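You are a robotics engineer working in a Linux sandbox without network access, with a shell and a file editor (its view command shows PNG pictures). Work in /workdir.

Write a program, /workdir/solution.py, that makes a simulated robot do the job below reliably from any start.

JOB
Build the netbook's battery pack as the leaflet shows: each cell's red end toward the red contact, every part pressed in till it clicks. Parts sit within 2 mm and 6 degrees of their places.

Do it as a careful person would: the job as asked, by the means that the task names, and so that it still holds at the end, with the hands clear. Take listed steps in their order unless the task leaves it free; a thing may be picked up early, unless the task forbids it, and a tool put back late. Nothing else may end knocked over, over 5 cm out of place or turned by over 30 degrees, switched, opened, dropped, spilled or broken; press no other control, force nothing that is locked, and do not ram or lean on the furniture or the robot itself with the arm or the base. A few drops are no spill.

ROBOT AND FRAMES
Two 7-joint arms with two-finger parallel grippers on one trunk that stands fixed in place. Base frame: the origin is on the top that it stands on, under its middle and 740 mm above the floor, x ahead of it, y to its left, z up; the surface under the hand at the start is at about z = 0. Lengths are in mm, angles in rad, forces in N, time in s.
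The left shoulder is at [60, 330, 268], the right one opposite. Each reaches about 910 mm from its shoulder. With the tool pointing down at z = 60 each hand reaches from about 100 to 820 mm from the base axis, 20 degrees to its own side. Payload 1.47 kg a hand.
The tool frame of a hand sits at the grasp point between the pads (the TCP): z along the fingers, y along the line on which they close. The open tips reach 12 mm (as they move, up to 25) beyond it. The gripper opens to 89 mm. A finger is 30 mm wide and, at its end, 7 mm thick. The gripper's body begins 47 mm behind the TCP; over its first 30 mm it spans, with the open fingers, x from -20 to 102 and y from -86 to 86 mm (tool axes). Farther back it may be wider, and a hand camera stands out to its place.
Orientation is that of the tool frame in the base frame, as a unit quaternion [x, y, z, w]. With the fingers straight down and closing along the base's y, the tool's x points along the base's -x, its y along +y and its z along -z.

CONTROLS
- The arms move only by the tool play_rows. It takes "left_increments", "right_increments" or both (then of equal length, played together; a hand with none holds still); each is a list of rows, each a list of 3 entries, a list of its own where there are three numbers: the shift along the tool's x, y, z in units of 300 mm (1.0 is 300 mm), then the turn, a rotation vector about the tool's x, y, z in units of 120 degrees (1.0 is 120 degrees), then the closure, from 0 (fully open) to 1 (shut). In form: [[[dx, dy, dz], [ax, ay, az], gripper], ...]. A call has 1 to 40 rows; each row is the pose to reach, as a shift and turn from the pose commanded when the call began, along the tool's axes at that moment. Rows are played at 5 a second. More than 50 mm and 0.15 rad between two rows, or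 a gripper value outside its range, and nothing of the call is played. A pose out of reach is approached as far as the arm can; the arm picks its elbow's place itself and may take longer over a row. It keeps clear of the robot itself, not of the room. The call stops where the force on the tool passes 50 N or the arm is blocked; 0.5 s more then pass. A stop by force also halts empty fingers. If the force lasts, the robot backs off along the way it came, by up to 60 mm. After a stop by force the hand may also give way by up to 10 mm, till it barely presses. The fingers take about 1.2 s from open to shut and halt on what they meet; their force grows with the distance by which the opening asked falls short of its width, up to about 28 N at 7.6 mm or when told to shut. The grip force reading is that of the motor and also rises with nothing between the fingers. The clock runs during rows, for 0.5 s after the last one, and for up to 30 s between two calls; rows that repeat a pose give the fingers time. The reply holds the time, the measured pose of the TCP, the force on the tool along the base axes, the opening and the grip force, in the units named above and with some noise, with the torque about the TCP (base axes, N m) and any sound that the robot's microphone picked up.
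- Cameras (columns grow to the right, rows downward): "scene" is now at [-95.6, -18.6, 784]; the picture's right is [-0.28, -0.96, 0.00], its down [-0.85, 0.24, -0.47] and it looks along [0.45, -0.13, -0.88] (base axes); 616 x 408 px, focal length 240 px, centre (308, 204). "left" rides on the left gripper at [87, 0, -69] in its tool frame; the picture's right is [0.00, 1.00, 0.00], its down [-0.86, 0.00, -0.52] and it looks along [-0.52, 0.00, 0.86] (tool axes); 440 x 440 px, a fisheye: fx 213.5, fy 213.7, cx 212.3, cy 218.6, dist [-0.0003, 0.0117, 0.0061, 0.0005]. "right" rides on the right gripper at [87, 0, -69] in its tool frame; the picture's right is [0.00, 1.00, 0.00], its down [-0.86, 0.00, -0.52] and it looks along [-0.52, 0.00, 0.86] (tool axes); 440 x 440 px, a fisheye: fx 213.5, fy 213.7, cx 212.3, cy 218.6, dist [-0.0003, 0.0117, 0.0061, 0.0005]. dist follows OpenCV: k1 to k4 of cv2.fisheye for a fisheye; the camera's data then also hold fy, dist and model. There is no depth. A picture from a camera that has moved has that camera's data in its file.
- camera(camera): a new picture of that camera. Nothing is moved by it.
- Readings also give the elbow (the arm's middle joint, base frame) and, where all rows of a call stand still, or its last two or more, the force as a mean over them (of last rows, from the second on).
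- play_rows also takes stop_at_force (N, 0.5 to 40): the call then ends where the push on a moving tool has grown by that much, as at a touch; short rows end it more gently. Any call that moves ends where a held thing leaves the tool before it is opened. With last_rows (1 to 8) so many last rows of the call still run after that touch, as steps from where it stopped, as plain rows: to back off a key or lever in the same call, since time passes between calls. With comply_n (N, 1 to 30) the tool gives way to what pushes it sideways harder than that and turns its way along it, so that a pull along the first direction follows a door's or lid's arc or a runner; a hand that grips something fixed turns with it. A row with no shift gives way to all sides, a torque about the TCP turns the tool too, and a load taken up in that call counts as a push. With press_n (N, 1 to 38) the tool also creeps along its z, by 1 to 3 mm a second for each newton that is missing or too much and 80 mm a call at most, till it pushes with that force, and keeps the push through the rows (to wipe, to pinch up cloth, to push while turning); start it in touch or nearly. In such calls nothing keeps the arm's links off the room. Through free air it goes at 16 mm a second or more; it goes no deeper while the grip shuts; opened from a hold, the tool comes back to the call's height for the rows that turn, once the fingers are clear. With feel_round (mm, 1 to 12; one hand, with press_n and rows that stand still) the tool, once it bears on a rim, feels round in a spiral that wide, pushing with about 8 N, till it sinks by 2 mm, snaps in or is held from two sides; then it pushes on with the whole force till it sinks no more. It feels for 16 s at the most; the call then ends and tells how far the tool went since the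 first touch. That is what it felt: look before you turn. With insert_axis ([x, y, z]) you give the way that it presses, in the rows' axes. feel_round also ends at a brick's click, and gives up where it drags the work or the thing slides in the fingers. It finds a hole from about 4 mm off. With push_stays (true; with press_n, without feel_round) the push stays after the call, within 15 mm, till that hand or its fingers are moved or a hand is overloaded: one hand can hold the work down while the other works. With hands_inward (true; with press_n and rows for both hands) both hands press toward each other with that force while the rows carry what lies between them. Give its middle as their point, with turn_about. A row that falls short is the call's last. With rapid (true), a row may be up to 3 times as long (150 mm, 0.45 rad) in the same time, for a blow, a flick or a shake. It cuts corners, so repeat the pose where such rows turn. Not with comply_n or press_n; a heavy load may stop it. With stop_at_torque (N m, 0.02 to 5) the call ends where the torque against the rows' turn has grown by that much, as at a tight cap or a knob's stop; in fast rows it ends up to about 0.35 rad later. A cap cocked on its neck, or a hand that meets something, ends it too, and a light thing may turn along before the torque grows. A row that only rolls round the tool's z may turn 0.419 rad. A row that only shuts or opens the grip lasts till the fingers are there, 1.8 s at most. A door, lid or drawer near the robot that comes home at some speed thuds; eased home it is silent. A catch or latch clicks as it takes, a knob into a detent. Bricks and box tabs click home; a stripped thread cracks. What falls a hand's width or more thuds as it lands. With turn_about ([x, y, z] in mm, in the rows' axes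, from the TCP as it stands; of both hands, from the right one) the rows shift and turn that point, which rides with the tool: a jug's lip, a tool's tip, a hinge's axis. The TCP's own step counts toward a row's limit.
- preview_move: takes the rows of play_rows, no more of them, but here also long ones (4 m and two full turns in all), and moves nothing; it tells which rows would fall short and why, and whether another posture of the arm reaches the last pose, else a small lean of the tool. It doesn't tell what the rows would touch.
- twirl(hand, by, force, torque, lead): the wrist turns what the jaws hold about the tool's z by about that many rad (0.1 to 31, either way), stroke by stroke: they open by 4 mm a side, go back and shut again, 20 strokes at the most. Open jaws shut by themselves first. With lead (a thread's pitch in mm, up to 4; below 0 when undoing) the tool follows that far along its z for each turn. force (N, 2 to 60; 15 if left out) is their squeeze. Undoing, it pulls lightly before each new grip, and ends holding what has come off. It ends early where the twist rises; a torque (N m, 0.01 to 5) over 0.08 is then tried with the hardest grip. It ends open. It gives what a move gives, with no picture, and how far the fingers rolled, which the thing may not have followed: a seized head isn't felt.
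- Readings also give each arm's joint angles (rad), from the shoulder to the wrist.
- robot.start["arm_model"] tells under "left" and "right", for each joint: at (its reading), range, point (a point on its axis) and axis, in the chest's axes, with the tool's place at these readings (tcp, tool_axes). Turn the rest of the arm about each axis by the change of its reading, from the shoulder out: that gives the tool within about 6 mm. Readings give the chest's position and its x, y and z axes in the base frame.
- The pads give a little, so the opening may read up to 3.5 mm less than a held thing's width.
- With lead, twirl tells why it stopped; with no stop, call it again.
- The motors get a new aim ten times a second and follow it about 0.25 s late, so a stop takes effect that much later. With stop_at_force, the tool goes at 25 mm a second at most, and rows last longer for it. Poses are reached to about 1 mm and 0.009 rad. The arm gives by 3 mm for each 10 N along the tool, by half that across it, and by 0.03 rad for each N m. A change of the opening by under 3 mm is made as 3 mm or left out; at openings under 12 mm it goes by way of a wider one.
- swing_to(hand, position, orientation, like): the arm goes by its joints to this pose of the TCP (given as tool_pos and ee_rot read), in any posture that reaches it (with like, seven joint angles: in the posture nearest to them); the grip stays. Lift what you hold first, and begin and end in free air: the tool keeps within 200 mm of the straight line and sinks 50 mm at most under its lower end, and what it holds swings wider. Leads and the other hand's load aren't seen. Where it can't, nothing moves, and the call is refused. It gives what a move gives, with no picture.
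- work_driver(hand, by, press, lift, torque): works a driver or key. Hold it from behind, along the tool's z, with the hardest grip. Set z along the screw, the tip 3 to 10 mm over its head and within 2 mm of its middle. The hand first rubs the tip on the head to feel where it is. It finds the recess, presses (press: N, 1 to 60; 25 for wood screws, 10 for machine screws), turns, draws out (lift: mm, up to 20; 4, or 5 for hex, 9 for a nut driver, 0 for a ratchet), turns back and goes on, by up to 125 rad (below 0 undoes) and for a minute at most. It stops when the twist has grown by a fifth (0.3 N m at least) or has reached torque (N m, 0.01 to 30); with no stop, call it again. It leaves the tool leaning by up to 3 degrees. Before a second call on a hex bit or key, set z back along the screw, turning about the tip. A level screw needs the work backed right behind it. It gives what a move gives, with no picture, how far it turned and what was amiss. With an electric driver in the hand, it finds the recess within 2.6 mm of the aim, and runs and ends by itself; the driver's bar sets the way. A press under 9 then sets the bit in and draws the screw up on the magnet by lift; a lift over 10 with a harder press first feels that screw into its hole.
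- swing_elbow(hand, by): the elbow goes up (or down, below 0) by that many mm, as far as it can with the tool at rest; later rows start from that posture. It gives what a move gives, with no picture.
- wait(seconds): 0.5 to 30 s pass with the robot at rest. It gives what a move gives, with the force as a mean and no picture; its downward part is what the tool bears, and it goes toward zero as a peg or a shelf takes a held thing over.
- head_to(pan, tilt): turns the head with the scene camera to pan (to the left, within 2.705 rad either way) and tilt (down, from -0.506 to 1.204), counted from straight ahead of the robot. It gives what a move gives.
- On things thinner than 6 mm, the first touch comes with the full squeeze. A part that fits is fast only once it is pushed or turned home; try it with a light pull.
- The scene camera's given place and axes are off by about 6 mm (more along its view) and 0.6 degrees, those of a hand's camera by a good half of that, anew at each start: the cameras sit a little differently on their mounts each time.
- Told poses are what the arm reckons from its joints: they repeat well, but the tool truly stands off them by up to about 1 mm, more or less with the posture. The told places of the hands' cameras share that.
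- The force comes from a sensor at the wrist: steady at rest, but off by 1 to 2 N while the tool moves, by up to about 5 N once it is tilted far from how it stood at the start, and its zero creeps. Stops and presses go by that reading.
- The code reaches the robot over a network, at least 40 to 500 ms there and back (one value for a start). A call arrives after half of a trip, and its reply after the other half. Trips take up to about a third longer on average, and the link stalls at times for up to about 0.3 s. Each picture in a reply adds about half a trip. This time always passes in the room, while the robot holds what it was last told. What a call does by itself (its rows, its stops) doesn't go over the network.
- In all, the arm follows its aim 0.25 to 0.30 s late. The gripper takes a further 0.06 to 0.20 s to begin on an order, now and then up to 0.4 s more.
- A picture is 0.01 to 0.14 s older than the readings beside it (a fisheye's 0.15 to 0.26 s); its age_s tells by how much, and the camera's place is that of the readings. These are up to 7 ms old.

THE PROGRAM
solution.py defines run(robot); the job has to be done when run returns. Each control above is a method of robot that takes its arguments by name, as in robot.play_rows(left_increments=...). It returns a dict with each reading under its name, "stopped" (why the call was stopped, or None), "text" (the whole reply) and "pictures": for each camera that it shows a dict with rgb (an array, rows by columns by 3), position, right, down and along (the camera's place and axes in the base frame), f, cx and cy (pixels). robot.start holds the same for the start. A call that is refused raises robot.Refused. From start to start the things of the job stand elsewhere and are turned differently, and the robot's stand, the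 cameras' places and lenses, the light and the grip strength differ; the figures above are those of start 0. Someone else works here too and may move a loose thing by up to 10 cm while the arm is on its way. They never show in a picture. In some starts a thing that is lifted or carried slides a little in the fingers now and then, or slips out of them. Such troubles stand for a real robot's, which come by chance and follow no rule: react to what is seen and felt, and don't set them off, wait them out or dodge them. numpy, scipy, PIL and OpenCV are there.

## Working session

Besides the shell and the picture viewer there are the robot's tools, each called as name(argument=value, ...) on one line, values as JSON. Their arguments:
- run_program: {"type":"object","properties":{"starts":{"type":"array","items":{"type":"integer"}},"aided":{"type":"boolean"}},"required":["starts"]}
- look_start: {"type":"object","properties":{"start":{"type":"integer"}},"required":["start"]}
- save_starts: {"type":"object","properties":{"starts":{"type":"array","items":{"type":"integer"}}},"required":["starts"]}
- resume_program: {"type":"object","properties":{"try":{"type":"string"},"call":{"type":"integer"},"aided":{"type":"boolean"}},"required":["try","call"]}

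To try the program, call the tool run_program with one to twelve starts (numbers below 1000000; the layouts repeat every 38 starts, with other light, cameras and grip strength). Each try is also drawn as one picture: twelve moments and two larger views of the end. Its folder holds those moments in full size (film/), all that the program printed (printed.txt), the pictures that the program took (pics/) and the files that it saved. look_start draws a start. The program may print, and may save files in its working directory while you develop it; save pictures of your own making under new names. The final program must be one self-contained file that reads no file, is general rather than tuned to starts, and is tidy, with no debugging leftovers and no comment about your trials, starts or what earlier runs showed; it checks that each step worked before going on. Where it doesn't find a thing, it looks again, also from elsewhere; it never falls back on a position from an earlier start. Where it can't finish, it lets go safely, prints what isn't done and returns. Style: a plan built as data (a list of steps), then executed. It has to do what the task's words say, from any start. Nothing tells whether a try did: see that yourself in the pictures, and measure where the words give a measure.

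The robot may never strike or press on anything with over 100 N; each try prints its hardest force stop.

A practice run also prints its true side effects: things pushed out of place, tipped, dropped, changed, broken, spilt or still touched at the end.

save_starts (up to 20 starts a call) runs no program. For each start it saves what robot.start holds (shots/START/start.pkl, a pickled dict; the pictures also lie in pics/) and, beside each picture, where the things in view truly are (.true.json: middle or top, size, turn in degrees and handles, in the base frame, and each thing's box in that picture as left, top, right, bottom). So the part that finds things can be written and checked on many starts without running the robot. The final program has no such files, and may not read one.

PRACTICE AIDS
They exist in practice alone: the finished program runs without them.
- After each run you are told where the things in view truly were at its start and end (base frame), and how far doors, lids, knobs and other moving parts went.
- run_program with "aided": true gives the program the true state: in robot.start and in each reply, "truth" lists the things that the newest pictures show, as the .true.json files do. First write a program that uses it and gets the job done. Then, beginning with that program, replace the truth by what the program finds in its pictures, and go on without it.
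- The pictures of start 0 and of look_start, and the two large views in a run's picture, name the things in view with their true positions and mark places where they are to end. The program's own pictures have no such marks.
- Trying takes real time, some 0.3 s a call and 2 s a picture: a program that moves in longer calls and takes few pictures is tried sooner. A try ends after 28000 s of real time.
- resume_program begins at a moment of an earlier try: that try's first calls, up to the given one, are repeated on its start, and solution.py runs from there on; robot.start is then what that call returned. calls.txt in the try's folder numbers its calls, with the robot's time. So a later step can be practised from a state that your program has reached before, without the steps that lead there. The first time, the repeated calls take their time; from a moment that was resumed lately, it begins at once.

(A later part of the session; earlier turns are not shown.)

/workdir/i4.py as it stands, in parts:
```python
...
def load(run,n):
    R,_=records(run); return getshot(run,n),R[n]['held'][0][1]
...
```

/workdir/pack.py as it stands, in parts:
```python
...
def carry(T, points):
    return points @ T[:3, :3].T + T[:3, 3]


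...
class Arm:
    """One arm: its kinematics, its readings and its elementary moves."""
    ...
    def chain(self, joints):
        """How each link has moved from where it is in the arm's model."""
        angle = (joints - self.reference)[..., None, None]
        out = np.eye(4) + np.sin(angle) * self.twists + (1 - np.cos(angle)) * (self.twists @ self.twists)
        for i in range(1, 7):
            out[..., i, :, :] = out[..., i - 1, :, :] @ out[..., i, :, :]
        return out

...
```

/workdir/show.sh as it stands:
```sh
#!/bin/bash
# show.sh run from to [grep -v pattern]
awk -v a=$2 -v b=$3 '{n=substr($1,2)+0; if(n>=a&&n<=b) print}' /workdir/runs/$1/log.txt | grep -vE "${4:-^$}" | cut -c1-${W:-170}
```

```bash
cd /workdir; W=230 ./show.sh 047_start238 335 375 'rows|sag'; echo ------; W=230 ./show.sh 047_start224 640 700
```

```text
#336 630s    swing l [260.0, 5.0, 110.0] q[1.1, 0.2, 0.0, 2.1, -0.2, 1.3, -2.4] dq0.01 w50.8 
#337 632s    swing l [182.0, 6.0, 77.0] q[1.2, -0.1, 0.0, 2.7, -0.0, 0.6, -1.1] dq0.08 w50.8 
#339 634s   pick sup [0.72, 0.78, 0.72] moved [-0.5, 0.2, 0.1, 0.1, 0.0, -0.1] err[-0.4, -0.1, 0.5] true yaw-136.0 tilt90 lens[-0.0, -0.0, -0.0, -0.0, -0.0, 0.0] lens[-0.4, -0.5, -0.3, 0.1, -0.1, 0.0]
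#339 634s close_on left w41.0 gap5 cost2.3 tool [0.0, 22.0, 6.0] x[0.0, 0.0, 1.0] z[0.0, -1.0, 0.0]
#343 642s ===== left link cpu 228
#343 642s hand_over left 
#344 643s present left 
#345 647s    swing l [217.0, -26.0, 100.0] q[1.3, -0.0, 0.0, 2.5, -0.5, 0.8, 0.5] dq0.13 w40.3 
#346 650s    swing l [269.0, -95.0, 150.0] q[1.4, 0.1, 0.0, 2.3, -1.1, 0.9, 2.2] dq0.06 w40.3 
#347 652s    swing r [399.0, -95.0, 248.0] q[0.4, 0.4, 0.0, 1.5, 0.3, 1.9, -1.2] dq0.01 w34.9 
#348 654s    swing r [321.0, -96.0, 170.0] q[0.5, 0.2, 0.0, 2.0, 0.3, 1.6, -1.2] dq0.04 w34.9 
#352 656s   fitted sup [0.34, 0.38] moved [-0.0, -0.2, -0.1, 1.9, 0.3, -0.4] err[0.4, -0.4, -0.1] true yaw0.0 tilt45 lens[-0.0, -0.0, -0.0, -0.0, -0.0, 0.0] lens[0.0, 0.0, 0.1, 0.0, 0.0, -0.0]
#352 656s   fitted sup [0.34, 0.3] moved [-0.0, -0.0, -0.0, 1.4, 0.3, -0.5] err[0.4, -0.4, 0.1] true yaw0.0 tilt45 lens[-0.0, -0.0, -0.0, 0.0, -0.0, 0.0] lens[-0.1, -0.2, 0.1, 0.0, 0.0, -0.0]
#353 658s close_on right w5.0 gap5.0 cost0.3 tool [0.0, 0.0, 27.5] x[1.0, 0.0, 0.0] z[0.0, 0.0, -1.0]
#358 666s ===== left link cpu 229
#358 666s insert right 
#359 671s    swing l [182.0, 6.0, 82.0] q[1.1, -0.1, 0.1, 2.7, 0.0, 0.6, -1.2] dq0.07 w50.4 
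#360 673s    swing l [146.0, 25.0, 103.0] q[0.8, -0.1, 0.3, 2.6, 0.5, 1.0, -0.9] dq0.02 w50.4 
#361 674s    swing l [323.0, 101.0, 471.0] q[0.4, -0.7, 0.1, 2.0, 0.3, 1.4, -0.4] dq0.01 w50.4 
#362 677s    swing l [84.0, 330.0, 714.0] q[0.0, -1.2, 0.0, 1.5, 0.0, 1.8, 0.0] dq0.77 w50.4 stopped (left hand): the arm was blocked (forearm on something outside); the commanded pose is now the measured one
#362 677s SETBACK insert the left arm was stopped: stopped (left hand): the arm was blocked (forearm on something outside); the commanded pose is now the measured one
#362 677s back_off 
#362 677s ===== left link cpu 230
#362 677s insert right 
#363 679s    swing l [324.0, 330.0, 423.0] q[0.0, -0.6, 0.0, 2.0, 0.0, 1.8, 0.0] dq0.00 w50.4 
#364 682s    swing r [285.0, -196.0, 94.0] q[0.0, -0.6, 0.6, 2.9, 0.5, 0.8, 0.2] dq0.03 w5.0 
#365 686s    swing r [285.0, -59.0, 79.0] q[0.9, -0.1, 0.0, 2.7, -0.0, 0.6, -2.3] dq0.08 w5.0 
#366 690s    swing l [374.0, 17.0, 102.0] q[0.5, 0.1, 0.0, 2.6, 1.7, 0.8, 2.2] dq0.11 w50.4 
#370 693s   fitted sup [0.35, 0.51] moved [0.5, 0.0, 0.4, 0.6, -1.4, -0.5] err[-0.1, -0.3, 0.8] true yaw90.0 tilt1 body[0.0, 0.2, 0.0, -0.0, -0.0, -0.0] lens[-0.3, 0.1, 0.4, -0.0, -0.0, -0.0] lens[0.1, -0.3, -0.1, 0.1, 0.0, 0.0]
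#370 693s   fitted sup [0.37, 0.5] moved [0.5, 0.1, 0.3, 0.2, -1.0, -0.4] err[-0.0, -0.3, 0.7] true yaw90.0 tilt1 body[0.0, 0.2, 0.0, -0.0, -0.0, -0.0] lens[-0.3, 0.1, 0.4, -0.0, -0.0, -0.0] lens[0.1, -0.3, -0.0, 0.1, 0.1, 0.0]
------
#640 1166s    rows l n1 d[-0.3, 0.1, 0.1] a[-0.2, -0.1, 0.0] feel 6 -> [325.0, -95.9, 68.4] F[-0.4, -0.9, 0.3] w17.9 
#641 1167s    rows l n4 d[0.8, -0.1, 10.1] a[-0.4, -0.2, -0.1] feel 7 -> [325.1, -94.7, 58.3] F[-0.9, -1.1, 0.9] w17.9 
#642 1168s    rows l n1 d[0.0, 0.0, 0.0] a[-0.0, -0.0, 0.0] feel None -> [325.1, -94.6, 58.2] F[-0.7, -0.6, 1.0] w24.2 
#642 1168s press left 
#643 1170s    rows l n3 d[-0.0, 0.1, -10.5] a[-0.0, -0.0, 0.0] feel None -> [325.0, -94.2, 68.6] F[-0.6, -0.8, 0.5] w24.2 
#644 1171s    rows l n1 d[0.0, 0.0, 0.0] a[-0.0, -0.0, 0.0] feel None -> [325.0, -94.3, 68.6] F[-0.5, -0.6, 0.5] w0.0 
#644 1171s push left 
#645 1172s    rows l n1 d[-1.0, -0.1, 4.9] a[0.4, 0.2, 0.0] feel 6 -> [325.0, -95.4, 63.5] F[-0.4, -0.6, 0.7] w0.0 
#646 1173s    rows l n3 d[0.0, -0.1, 8.3] a[0.5, -0.2, -0.1] feel 3 -> [324.8, -95.6, 56.1] F[-0.4, 0.2, 2.4] w0.0 
#647 1174s    rows l n1 d[0.4, 0.2, 1.5] a[-0.2, 0.2, 0.0] feel None -> [325.5, -95.7, 55.8] F[-0.6, -0.5, 4.7] w0.0 
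#648 1175s    rows l n1 d[0.4, -0.6, 1.5] a[0.0, 0.2, 0.0] feel None -> [325.0, -95.8, 55.7] F[-0.9, -0.6, 6.4] w0.0 
#649 1176s    rows l n1 d[0.4, -0.1, 1.5] a[0.2, -0.0, -0.1] feel None -> [325.5, -95.8, 55.6] F[-1.1, 1.1, 10.3] w0.0 
#650 1177s    rows l n1 d[0.7, -0.7, 1.5] a[-0.3, 0.0, -0.1] feel None -> [325.2, -95.8, 55.6] F[-1.0, -0.4, 11.1] w0.0  heard: snap
#651 1179s    rows l n4 d[-1.9, 1.6, -41.0] a[-0.0, 0.0, -0.0] feel None -> [325.7, -96.1, 90.5] F[-0.3, -0.6, 0.6] w0.0 
#651 1179s ===== right front cell cpu 339
#651 1179s locate right 
#652 1187s    swing l [286.0, -96.0, 241.0] q[1.7, 0.0, -0.6, 2.0, 0.0, 1.1, 2.6] dq0.00 w0.0 
#653 1191s    swing l [324.0, 330.0, 423.0] q[0.0, -0.6, 0.0, 2.0, 0.0, 1.8, 0.0] dq0.00 w0.0 
#654 1194s    swing r [198.0, -224.0, 92.0] q[0.4, -0.4, 0.0, 2.9, 0.2, 1.2, 1.9] dq0.03 w72.9 
#657 1198s    swing r [198.0, -224.0, 372.0] q[0.3, -0.6, 0.0, 2.2, 0.2, 2.1, 2.0] dq0.02 w72.9 
#658 1204s    swing r [132.0, -214.0, 82.0] q[1.4, -0.6, -0.6, 2.9, -0.2, 1.2, -2.5] dq0.01 w72.9 
#660 1206s   find cell 0.71 [158.6, -310.6, 8.8] x[-0.45, 0.89, -0.01] z[-0.01, 0.01, 1.0] err[0.6, -0.6, -0.2] true yaw117.0 tilt124 0s
#660 1206s pick right 
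#661 1215s    rows r n1 d[0.0, -0.0, 0.0] a[0.0, 0.0, 0.0] feel None -> [132.4, -213.9, 81.6] F[0.2, -0.7, 0.0] w76.0 
#662 1219s    swing r [324.0, -330.0, 423.0] q[0.0, -0.6, 0.0, 2.0, 0.0, 1.8, 0.0] dq0.01 w76.0 
#663 1222s    swing r [185.0, -297.0, 70.0] q[1.4, -0.9, -1.2, 2.9, -0.7, 1.5, 0.6] dq0.07 w76.0 
#665 1223s   pick sup [0.7, 0.81, 0.68] moved [-0.2, 0.7, -0.0, 0.1, -0.1, 0.1] err[0.1, -1.1, -0.2] true yaw117.0 tilt124 lens[0.2, 0.1, -0.4, 0.0, 0.0, 0.0] lens[-0.1, -0.5, -0.1, 0.1, -0.0, 0.0]
#665 1223s close_on right w65.0 gap5 cost13.9 tool [0.0, -9.4, 26.3] x[0.0, -0.87, -0.5] z[0.0, 0.5, -0.87]
#666 1225s    rows r n1 d[-0.6, -0.0, 20.0] a[-0.1, -0.2, -0.3] feel 6 -> [174.8, -302.0, 52.6] F[-0.2, -0.8, 0.2] w76.0 
#667 1226s    rows r n4 d[0.4, 0.0, 19.9] a[0.3, -0.1, 0.2] feel 4 -> [166.0, -306.5, 35.4] F[0.1, -0.6, 0.3] w76.0 
#668 1228s    rows r n1 d[0.0, -0.0, -0.0] a[-0.0, -0.0, -0.0] feel None -> [168.2, -306.2, 38.2] F[0.3, -0.7, 1.8] w37.4 stopped in row 1 (right hand): the force on the tool passed 
#669 1230s    rows r n1 d[0.0, 0.0, 0.0] a[0.0, -0.0, 0.0] feel None -> [168.0, -306.4, 37.8] F[-0.4, -0.5, 0.3] w75.3 
#670 1231s    rows r n3 d[0.0, 0.0, -35.0] a[-0.0, -0.0, -0.0] feel None -> [184.0, -297.7, 68.5] F[0.1, -0.8, -0.1] w75.7 
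#670 1231s SETBACK close_on the fingers missed the cell
#670 1231s SETBACK pick the fingers missed the cell
#670 1231s back_off 
#671 1233s    rows r n4 d[-15.1, 0.1, -25.9] a[0.0, -0.0, 0.0] feel 8 -> [184.0, -298.3, 98.6] F[-0.3, -0.8, -0.2] w75.7 
#671 1233s ===== right front cell cpu 355
#671 1233s locate right 
#672 1242s    swing r [184.0, -298.0, 168.0] q[1.7, -1.5, -1.0, 2.7, -0.6, 2.1, 1.0] dq0.10 w75.3 
#673 1246s    swing r [203.0, -352.0, 84.0] q[-0.1, -0.5, 0.0, 2.9, -0.0, 1.2, -1.6] dq0.01 w75.3 
#676 1250s    swing r [178.0, -454.0, 83.0] q[0.3, -0.8, -1.2, 2.8, -0.6, 1.4, -2.3] dq0.02 w75.7 
#678 1251s   find cell 0.73 [134.0, -292.6, 9.2] x[-0.57, 0.82, -0.0] z[-0.0, 0.0, 1.0] err[1.0, -0.6, 0.2] true yaw124.0 tilt134 1s
#679 1255s    swing r [213.0, -334.0, 100.0] q[0.3, -0.6, 0.0, 2.9, -0.2, 1.2, -1.7] dq0.01 w75.3 
#682 1259s    swing r [212.0, -334.0, 379.0] q[0.4, -0.7, -0.0, 2.2, -0.2, 2.1, -1.8] dq0.00 w75.7 
#683 1265s    swing r [222.0, -348.0, 138.0] q[-0.9, -0.3, 0.0, 2.8, 0.5, 1.5, 1.9] dq0.04 w75.3 
#685 1266s   find cell 0.66 [133.5, -292.0, 8.5] x[-0.57, 0.82, -0.01] z[-0.0, 0.01, 1.0] err[0.5, -0.0, -0.5] true yaw124.0 tilt134 0s
#685 1266s pick right 
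#686 1277s    rows r n1 d[0.0, 0.0, 0.0] a[-0.0, -0.0, 0.0] feel None -> [221.8, -347.7, 138.2] F[-0.3, -0.4, -0.9] w75.3 
#686 1277s SETBACK pick the right hand cannot get there
#686 1277s back_off 
#687 1281s    swing r [324.0, -330.0, 423.0] q[0.0, -0.6, 0.0, 2.0, 0.0, 1.8, 0.0] dq0.00 w75.7 
#687 1281s ===== right front cell cpu 377
#687 1281s locate right 
#688 1294s    swing r [174.0, -205.0, 92.0] q[0.5, -0.5, 0.0, 2.9, 0.3, 1.2, 1.9] dq0.01 w75.7 
#691 1300s    swing r [173.0, -206.0, 371.0] q[0.5, -0.7, -0.0, 2.2, 0.2, 2.0, 2.1] dq0.00 w75.3 
#692 1306s    swing r [108.0, -195.0, 81.0] q[1.6, -0.6, -0.6, 2.9, -0.2, 1.2, -2.4] dq0.01 w75.3 
#694 1307s   find cell 0.65 [133.9, -292.2, 9.0] x[-0.57, 0.82, -0.0] z[-0.0, 0.0, 1.0] err[0.9, -0.2, 0.0] true yaw124.0 tilt134 0s
#694 1307s pick right 
#695 1318s    rows r n1 d[0.0, 0.0, 0.0] a[-0.0, -0.0, 0.0] feel None -> [107.8, -195.5, 81.0] F[0.4, -0.7, 0.3] w75.3 
#695 1318s SETBACK pick the right hand cannot get there
#695 1318s back_off 
#696 1323s    swing r [324.0, -330.0, 423.0] q[0.0, -0.6, 0.0, 2.0, 0.0, 1.8, 0.0] dq0.00 w75.7 
#696 1323s ===== right front cell cpu 400
#696 1323s take_stock 
#697 1325s    swing l [350.0, 263.0, 176.0] q[0.2, -0.5, 0.0, 2.7, -0.0, 1.0, 0.2] dq0.01 w0.0 
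#700 1330s    swing l [220.0, 181.0, 198.0] q[0.8, -0.4, 0.0, 2.5, -0.0, 1.5, 1.8] dq0.03 w0.0 
```

```bash
cd /workdir; sed -n 355,368p runs/047_start238/calls.txt | cut -c1-300; ls runs/047_start238/ | grep -v "^find\|^state\|^ov"; ls runs/047_start238/film; grep -v "pressed in" runs/047_start238/printed.txt | head -20
```

```text
355 661.3 s play_rows
356 662.9 s play_rows
357 664.5 s play_rows
358 666.0 s play_rows
359 671.4 s swing_to
360 673.0 s swing_to
361 674.5 s swing_to
362 677.4 s swing_to
363 679.4 s swing_to
364 682.3 s swing_to
365 686.0 s swing_to
366 690.3 s swing_to
367 691.5 s wait
368 691.7 s camera
calls.txt
film
film.png
log.txt
pics
printed.txt
shots.pkl
solution.py
00_0s.png
01_40s.png
02_80s.png
03_156s.png
04_225s.png
05_312s.png
06_482s.png
07_671s.png
08_888s.png
09_1043s.png
10_1222s.png
11_1381s.png
left link: the left arm was stopped: stopped (left hand): the arm was blocked (forearm on something outside); the commanded pose is now the measured one
right link: the yellow contact leaves the other hand no room
```

```bash
cd /workdir; python3 - <<'P'
import re,glob,ast,numpy as np
rows=[]
for f in sorted(glob.glob('runs/0[34]*_start*/log.txt')):
    for l in open(f):
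        m=re.search(r'swing (\w) (\[.*?\]) q(\[.*?\]) dq([\d.]+) w[\d.]+(.*)',l)
        if m: rows.append((f.split('/')[1],m[1],ast.literal_eval(m[2]),ast.literal_eval(m[3]),float(m[4]),m[5].strip()[:70]))
print(len(rows))
big=[r for r in rows if r[4]>0.35 or 'stopped' in r[5]]
for r in big:
    if r[0]>='040': print(r)
print(len(big))
back=[r for r in rows if r[3][1]<-1.0]
print('back',len(back),sum(r[4]>0.3 for r in back))
import collections
print(collections.Counter((tuple(r[3]),round(r[4],1)) for r in back).most_common(12))
P
```

```text
13464
('042_start179', 'r', [347.0, -374.0, 93.0], [-0.1, 0.0, 0.0, 2.4, -0.1, 1.2, -1.1], 0.5, '')
('042_start182', 'r', [347.0, 26.0, 73.0], [1.5, 0.2, -0.6, 2.3, 0.2, 0.7, 2.3], 1.66, 'stopped (right hand): the held thing left the tool; the commanded pose')
('042_start182', 'r', [326.0, -45.0, 99.0], [0.8, -0.0, 0.0, 2.5, -0.0, 0.7, 2.4], 3.53, 'stopped (right hand): the held thing left the tool; the commanded pose')
('042_start184', 'r', [398.0, -89.0, 647.0], [1.9, -1.3, -0.6, 2.3, -1.7, 0.7, -2.2], 1.38, '')
('042_start184', 'r', [374.0, -99.0, 672.0], [1.8, -1.3, -0.5, 2.3, -1.7, 0.6, -2.1], 0.94, '')
('042_start186', 'r', [345.0, -351.0, 77.0], [-0.2, -0.0, 0.0, 2.5, 0.3, 1.1, -1.5], 0.38, '')
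('042_start186', 'r', [369.0, -49.0, 122.0], [0.7, -0.0, 0.0, 2.4, 0.0, 0.8, 0.2], 0.42, '')
('043_start190', 'l', [288.0, 117.0, 99.0], [0.9, -0.0, 0.0, 2.4, -0.3, 1.1, 1.1], 0.37, '')
('043_start190', 'l', [158.0, -35.0, 72.0], [1.3, -0.0, 0.0, 2.6, 0.0, 0.6, 1.8], 0.69, '')
('043_start190', 'r', [291.0, -547.0, 96.0], [-0.9, 0.0, 0.0, 2.4, 0.3, 1.1, 2.0], 0.37, '')
('043_start192', 'l', [400.0, 159.0, 153.0], [-0.0, -0.1, 0.0, 2.6, 1.2, 1.2, -2.5], 3.44, 'stopped (left hand): the arm was blocked (forearm on something outside')
('043_start193', 'l', [280.0, 5.0, 170.0], [0.4, 0.1, 0.0, 2.5, 1.3, 1.4, 0.5], 0.61, 'stopped (left hand): the held thing left the tool; the commanded pose ')
('043_start194', 'r', [196.0, -7.0, 101.0], [1.4, 0.0, 0.0, 2.4, -0.5, 1.0, 1.7], 0.39, '')
('043_start195', 'r', [208.0, -4.0, 107.0], [1.4, 0.0, 0.0, 2.4, -0.5, 1.1, 1.7], 0.4, '')
('043_start195', 'l', [247.0, 243.0, 105.0], [1.0, 0.0, 0.0, 2.6, -0.5, 1.4, -1.9], 0.38, '')
('043_start195', 'l', [257.0, 247.0, 105.0], [1.0, 0.0, 0.0, 2.6, -0.5, 1.4, -1.9], 0.36, '')
('043_start196', 'r', [346.0, -67.0, 73.0], [0.7, 0.0, 0.0, 2.5, 0.0, 0.6, -0.8], 0.38, '')
('043_start197', 'r', [446.0, -333.0, 239.0], [-0.0, -0.3, 0.0, 2.3, -0.0, 1.1, -1.4], 0.14, 'stopped (right hand): the held thing left the tool; the commanded pose')
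('043_start197', 'r', [472.0, -443.0, 143.0], [-0.3, -0.0, 0.0, 2.3, 0.0, 0.8, -1.8], 0.45, '')
('044_start198', 'l', [435.0, 276.0, 81.0], [0.4, -0.0, -0.2, 2.6, -0.0, 0.6, -1.9], 0.37, '')
('044_start198', 'l', [384.0, 101.0, 82.0], [0.6, 0.0, 0.0, 2.5, -0.0, 0.6, 0.6], 0.36, '')
('044_start200', 'r', [280.0, -95.0, 170.0], [0.1, 0.0, 0.0, 2.6, 1.1, 1.5, -1.1], 0.39, '')
('044_start200', 'r', [258.0, -57.0, 88.0], [1.2, -0.0, 0.0, 2.6, -0.6, 0.9, 1.6], 0.36, '')
('044_start201', 'r', [287.0, 143.0, 118.0], [1.4, 0.2, -0.1, 2.2, -1.1, 0.6, -1.3], 0.83, 'stopped (right hand): the held thing left the tool; the commanded pose')
('044_start201', 'l', [400.0, 215.0, 92.0], [-0.1, -0.0, 0.0, 2.6, 1.1, 0.9, -2.5], 0.77, 'stopped (left hand): the held thing left the tool; the commanded pose ')
('044_start201', 'r', [347.0, -66.0, 98.0], [0.7, -0.0, 0.0, 2.5, 0.0, 0.7, -0.8], 2.43, 'stopped (right hand): the held thing left the tool; the commanded pose')
('044_start202', 'l', [173.0, -35.0, 82.0], [1.3, -0.0, 0.0, 2.5, -0.0, 0.6, 1.3], 0.48, '')
('044_start202', 'l', [174.0, -32.0, 78.0], [1.3, -0.0, 0.0, 2.6, 0.0, 0.6, 1.3], 0.49, '')
('044_start202', 'l', [185.0, -32.0, 78.0], [1.2, -0.0, 0.0, 2.5, 0.0, 0.6, -0.9], 0.45, '')
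('044_start202', 'l', [230.0, 261.0, 103.0], [1.5, 0.0, -0.4, 2.7, -0.6, 1.5, 2.1], 0.4, '')
('044_start202', 'r', [153.0, -30.0, 507.0], [1.7, -1.1, 0.1, 2.5, -1.0, 1.2, 0.9], 3.1, '')
('046_start206', 'l', [324.0, -84.0, 214.0], [1.3, -0.0, 0.0, 2.3, -1.0, 1.0, 0.3], 0.57, '')
('046_start214', 'l', [84.0, 332.0, 714.0], [0.0, -1.2, -0.0, 1.5, -0.0, 1.8, 0.0], 1.38, '')
('046_start214', 'r', [308.0, -17.0, 79.0], [0.9, 0.0, 0.0, 2.5, 0.0, 0.6, -0.7], 0.36, '')
('047_start220', 'l', [248.0, -78.0, 103.0], [0.9, 0.0, 0.1, 2.6, 2.2, 0.6, -1.1], 0.43, '')
('047_start238', 'l', [84.0, 330.0, 714.0], [0.0, -1.2, 0.0, 1.5, 0.0, 1.8, 0.0], 0.77, 'stopped (left hand): the arm was blocked (forearm on something outside')
('047_start239', 'r', [347.0, 76.0, 91.0], [0.9, 0.3, 0.1, 2.1, -0.0, 0.8, -0.6], 1.99, 'stopped (right hand): the held thing left the tool; the commanded pose')
('047_start239', 'r', [165.0, -102.0, 152.0], [1.4, -0.6, 0.0, 2.8, -0.4, 1.1, -1.9], 0.0, 'stopped (right hand): the held thing left the tool; the commanded pose')
('047_start244', 'l', [393.0, 190.0, 89.0], [0.3, 0.2, 0.0, 2.2, 0.2, 1.2, -1.3], 0.6, 'stopped (left hand): the held thing left the tool; the commanded pose ')
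('047_start244', 'r', [276.0, -45.0, 74.0], [0.9, -0.1, 0.0, 2.6, 0.0, 0.6, -0.7], 2.49, 'stopped (right hand): the held thing left the tool; the commanded pose')
('047_start249', 'r', [309.0, -20.0, 94.0], [1.4, -0.0, -0.5, 2.5, -0.0, 0.7, 2.5], 0.37, '')
('047_start249', 'r', [325.0, -45.0, 73.0], [0.8, 0.0, 0.0, 2.5, -0.0, 0.6, -0.7], 0.39, '')
('047_start250', 'l', [180.0, -34.0, 82.0], [1.3, -0.0, 0.0, 2.5, 0.0, 0.6, -0.3], 0.49, '')
68
back 49 6
[(((0.2, -1.1, 0.6, 2.7, 0.5, 1.5, 2.0), 0.0), 6), (((0.1, -1.1, 0.6, 2.7, 0.5, 1.5, 1.9), 0.0), 3), (((1.4, -1.2, -1.2, 2.9, -1.1, 1.3, -2.0), 0.1), 3), (((1.0, -1.3, -1.2, 2.9, -1.2, 1.4, -0.8), 0.1), 2), (((1.4, -1.1, -1.2, 2.9, -1.1, 1.2, 2.8), 0.1), 2), (((0.2, -1.1, 0.6, 2.7, 0.5, 1.4, 2.0), 0.0), 2), (((-0.1, -1.2, -0.6, 2.7, -0.6, 1.6, -2.4), 0.0), 2), (((1.8, -1.1, 0.0, 2.5, -1.0, 1.2, 0.9), 0.1), 2), (((1.2, -1.3, -1.2, 2.9, -1.1, 1.4, -0.6), 0.1), 2), (((-0.4, -1.1, 0.6, 2.4, 0.0, 1.7, -2.7), 0.1), 1), (((1.3, -1.2, -1.2, 2.9, -1.1, 1.3, -2.0), 0.1), 1), (((1.5, -1.1, -1.2, 2.9, -1.1, 1.1, -0.3), 0.1), 1)]
```

View /workdir/runs/047_start238/film/07_671s.png

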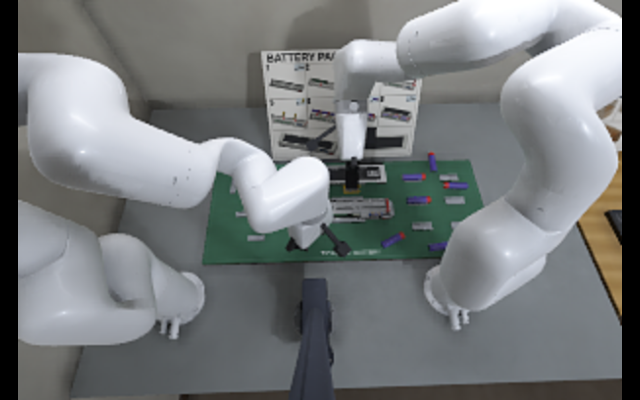

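```bash
cd /workdir; export OMP_NUM_THREADS=1; python3 - <<'P'
import re,glob,ast,numpy as np,pickle
from pack import *
st=pickle.load(open('shots/0/start.pkl','rb'))
A={s[0]:Arm(s,st,None) for s in('left','right')}
rows=[]
for f in sorted(glob.glob('runs/0[34]*_start*/log.txt')):
    for l in open(f):
        m=re.search(r'swing (\w) (\[.*?\]) q(\[.*?\]) dq([\d.]+) w[\d.]+(.*)',l)
        if m and 'left the tool' not in m[5]:
            a=A[m[1]]; q=np.array(ast.literal_eval(m[3])); ch=a.chain(q)
            w=carry(ch[4],a.pivots[5])-a.shoulder
            rows.append((norm(w[:2]),float(m[4]),f.split('/')[1],m[1],m[2],m[3],np.round(w),m[5].strip()[:60]))
d=np.array([r[:2] for r in rows])
for lo,hi in((0,40),(40,70),(70,100),(100,130),(130,160),(160,200),(200,1000)):
    s=(d[:,0]>=lo)&(d[:,0]<hi); print(lo,hi,s.sum(),(d[s,1]>0.3).sum(),(d[s,1]>0.7).sum())
for r in rows:
    if r[1]>0.7: print(r)
P
```

```text
0 40 4 0 0
40 70 99 0 0
70 100 11 2 2
100 130 4 0 0
130 160 35 0 0
160 200 525 3 2
200 1000 12765 63 5
(np.float64(87.02546838764448), 2.91, '031_start124', 'r', '[166.0, -25.0, 498.0]', '[1.8, -1.1, 0.0, 2.5, -1.0, 1.2, 0.9]', array([-20.,  85., 314.]), '')
(np.float64(215.0782882315213), 0.85, '039_start177', 'r', '[390.0, -48.0, 684.0]', '[1.8, -1.0, -0.6, 2.2, -1.9, 0.5, -1.4]', array([198.,  85., 344.]), '')
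(np.float64(171.00170497369558), 2.91, '039_start177', 'l', '[208.0, -60.0, 593.0]', '[1.1, -0.8, 0.0, 2.4, 2.3, 0.4, -1.1]', array([  78., -152.,  309.]), '')
(np.float64(206.71611651589092), 1.38, '042_start184', 'r', '[398.0, -89.0, 647.0]', '[1.9, -1.3, -0.6, 2.3, -1.7, 0.7, -2.2]', array([205.,  29., 319.]), '')
(np.float64(175.6716361322539), 0.94, '042_start184', 'r', '[374.0, -99.0, 672.0]', '[1.8, -1.3, -0.5, 2.3, -1.7, 0.6, -2.1]', array([176.,   6., 337.]), '')
(np.float64(290.0448531048033), 3.44, '043_start192', 'l', '[400.0, 159.0, 153.0]', '[-0.0, -0.1, 0.0, 2.6, 1.2, 1.2, -2.5]', array([290.,  -0.,  69.]), 'stopped (left hand): the arm was blocked (forearm on somethi')
(np.float64(92.02060729162271), 3.1, '044_start202', 'r', '[153.0, -30.0, 507.0]', '[1.7, -1.1, 0.1, 2.5, -1.0, 1.2, 0.9]', array([-43.,  81., 313.]), '')
(np.float64(226.9428299599454), 1.38, '046_start214', 'l', '[84.0, 332.0, 714.0]', '[0.0, -1.2, -0.0, 1.5, -0.0, 1.8, 0.0]', array([-227.,    0.,  505.]), '')
(np.float64(226.9428299599454), 0.77, '047_start238', 'l', '[84.0, 330.0, 714.0]', '[0.0, -1.2, 0.0, 1.5, 0.0, 1.8, 0.0]', array([-227.,    0.,  505.]), 'stopped (left hand): the arm was blocked (forearm on somethi')
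```

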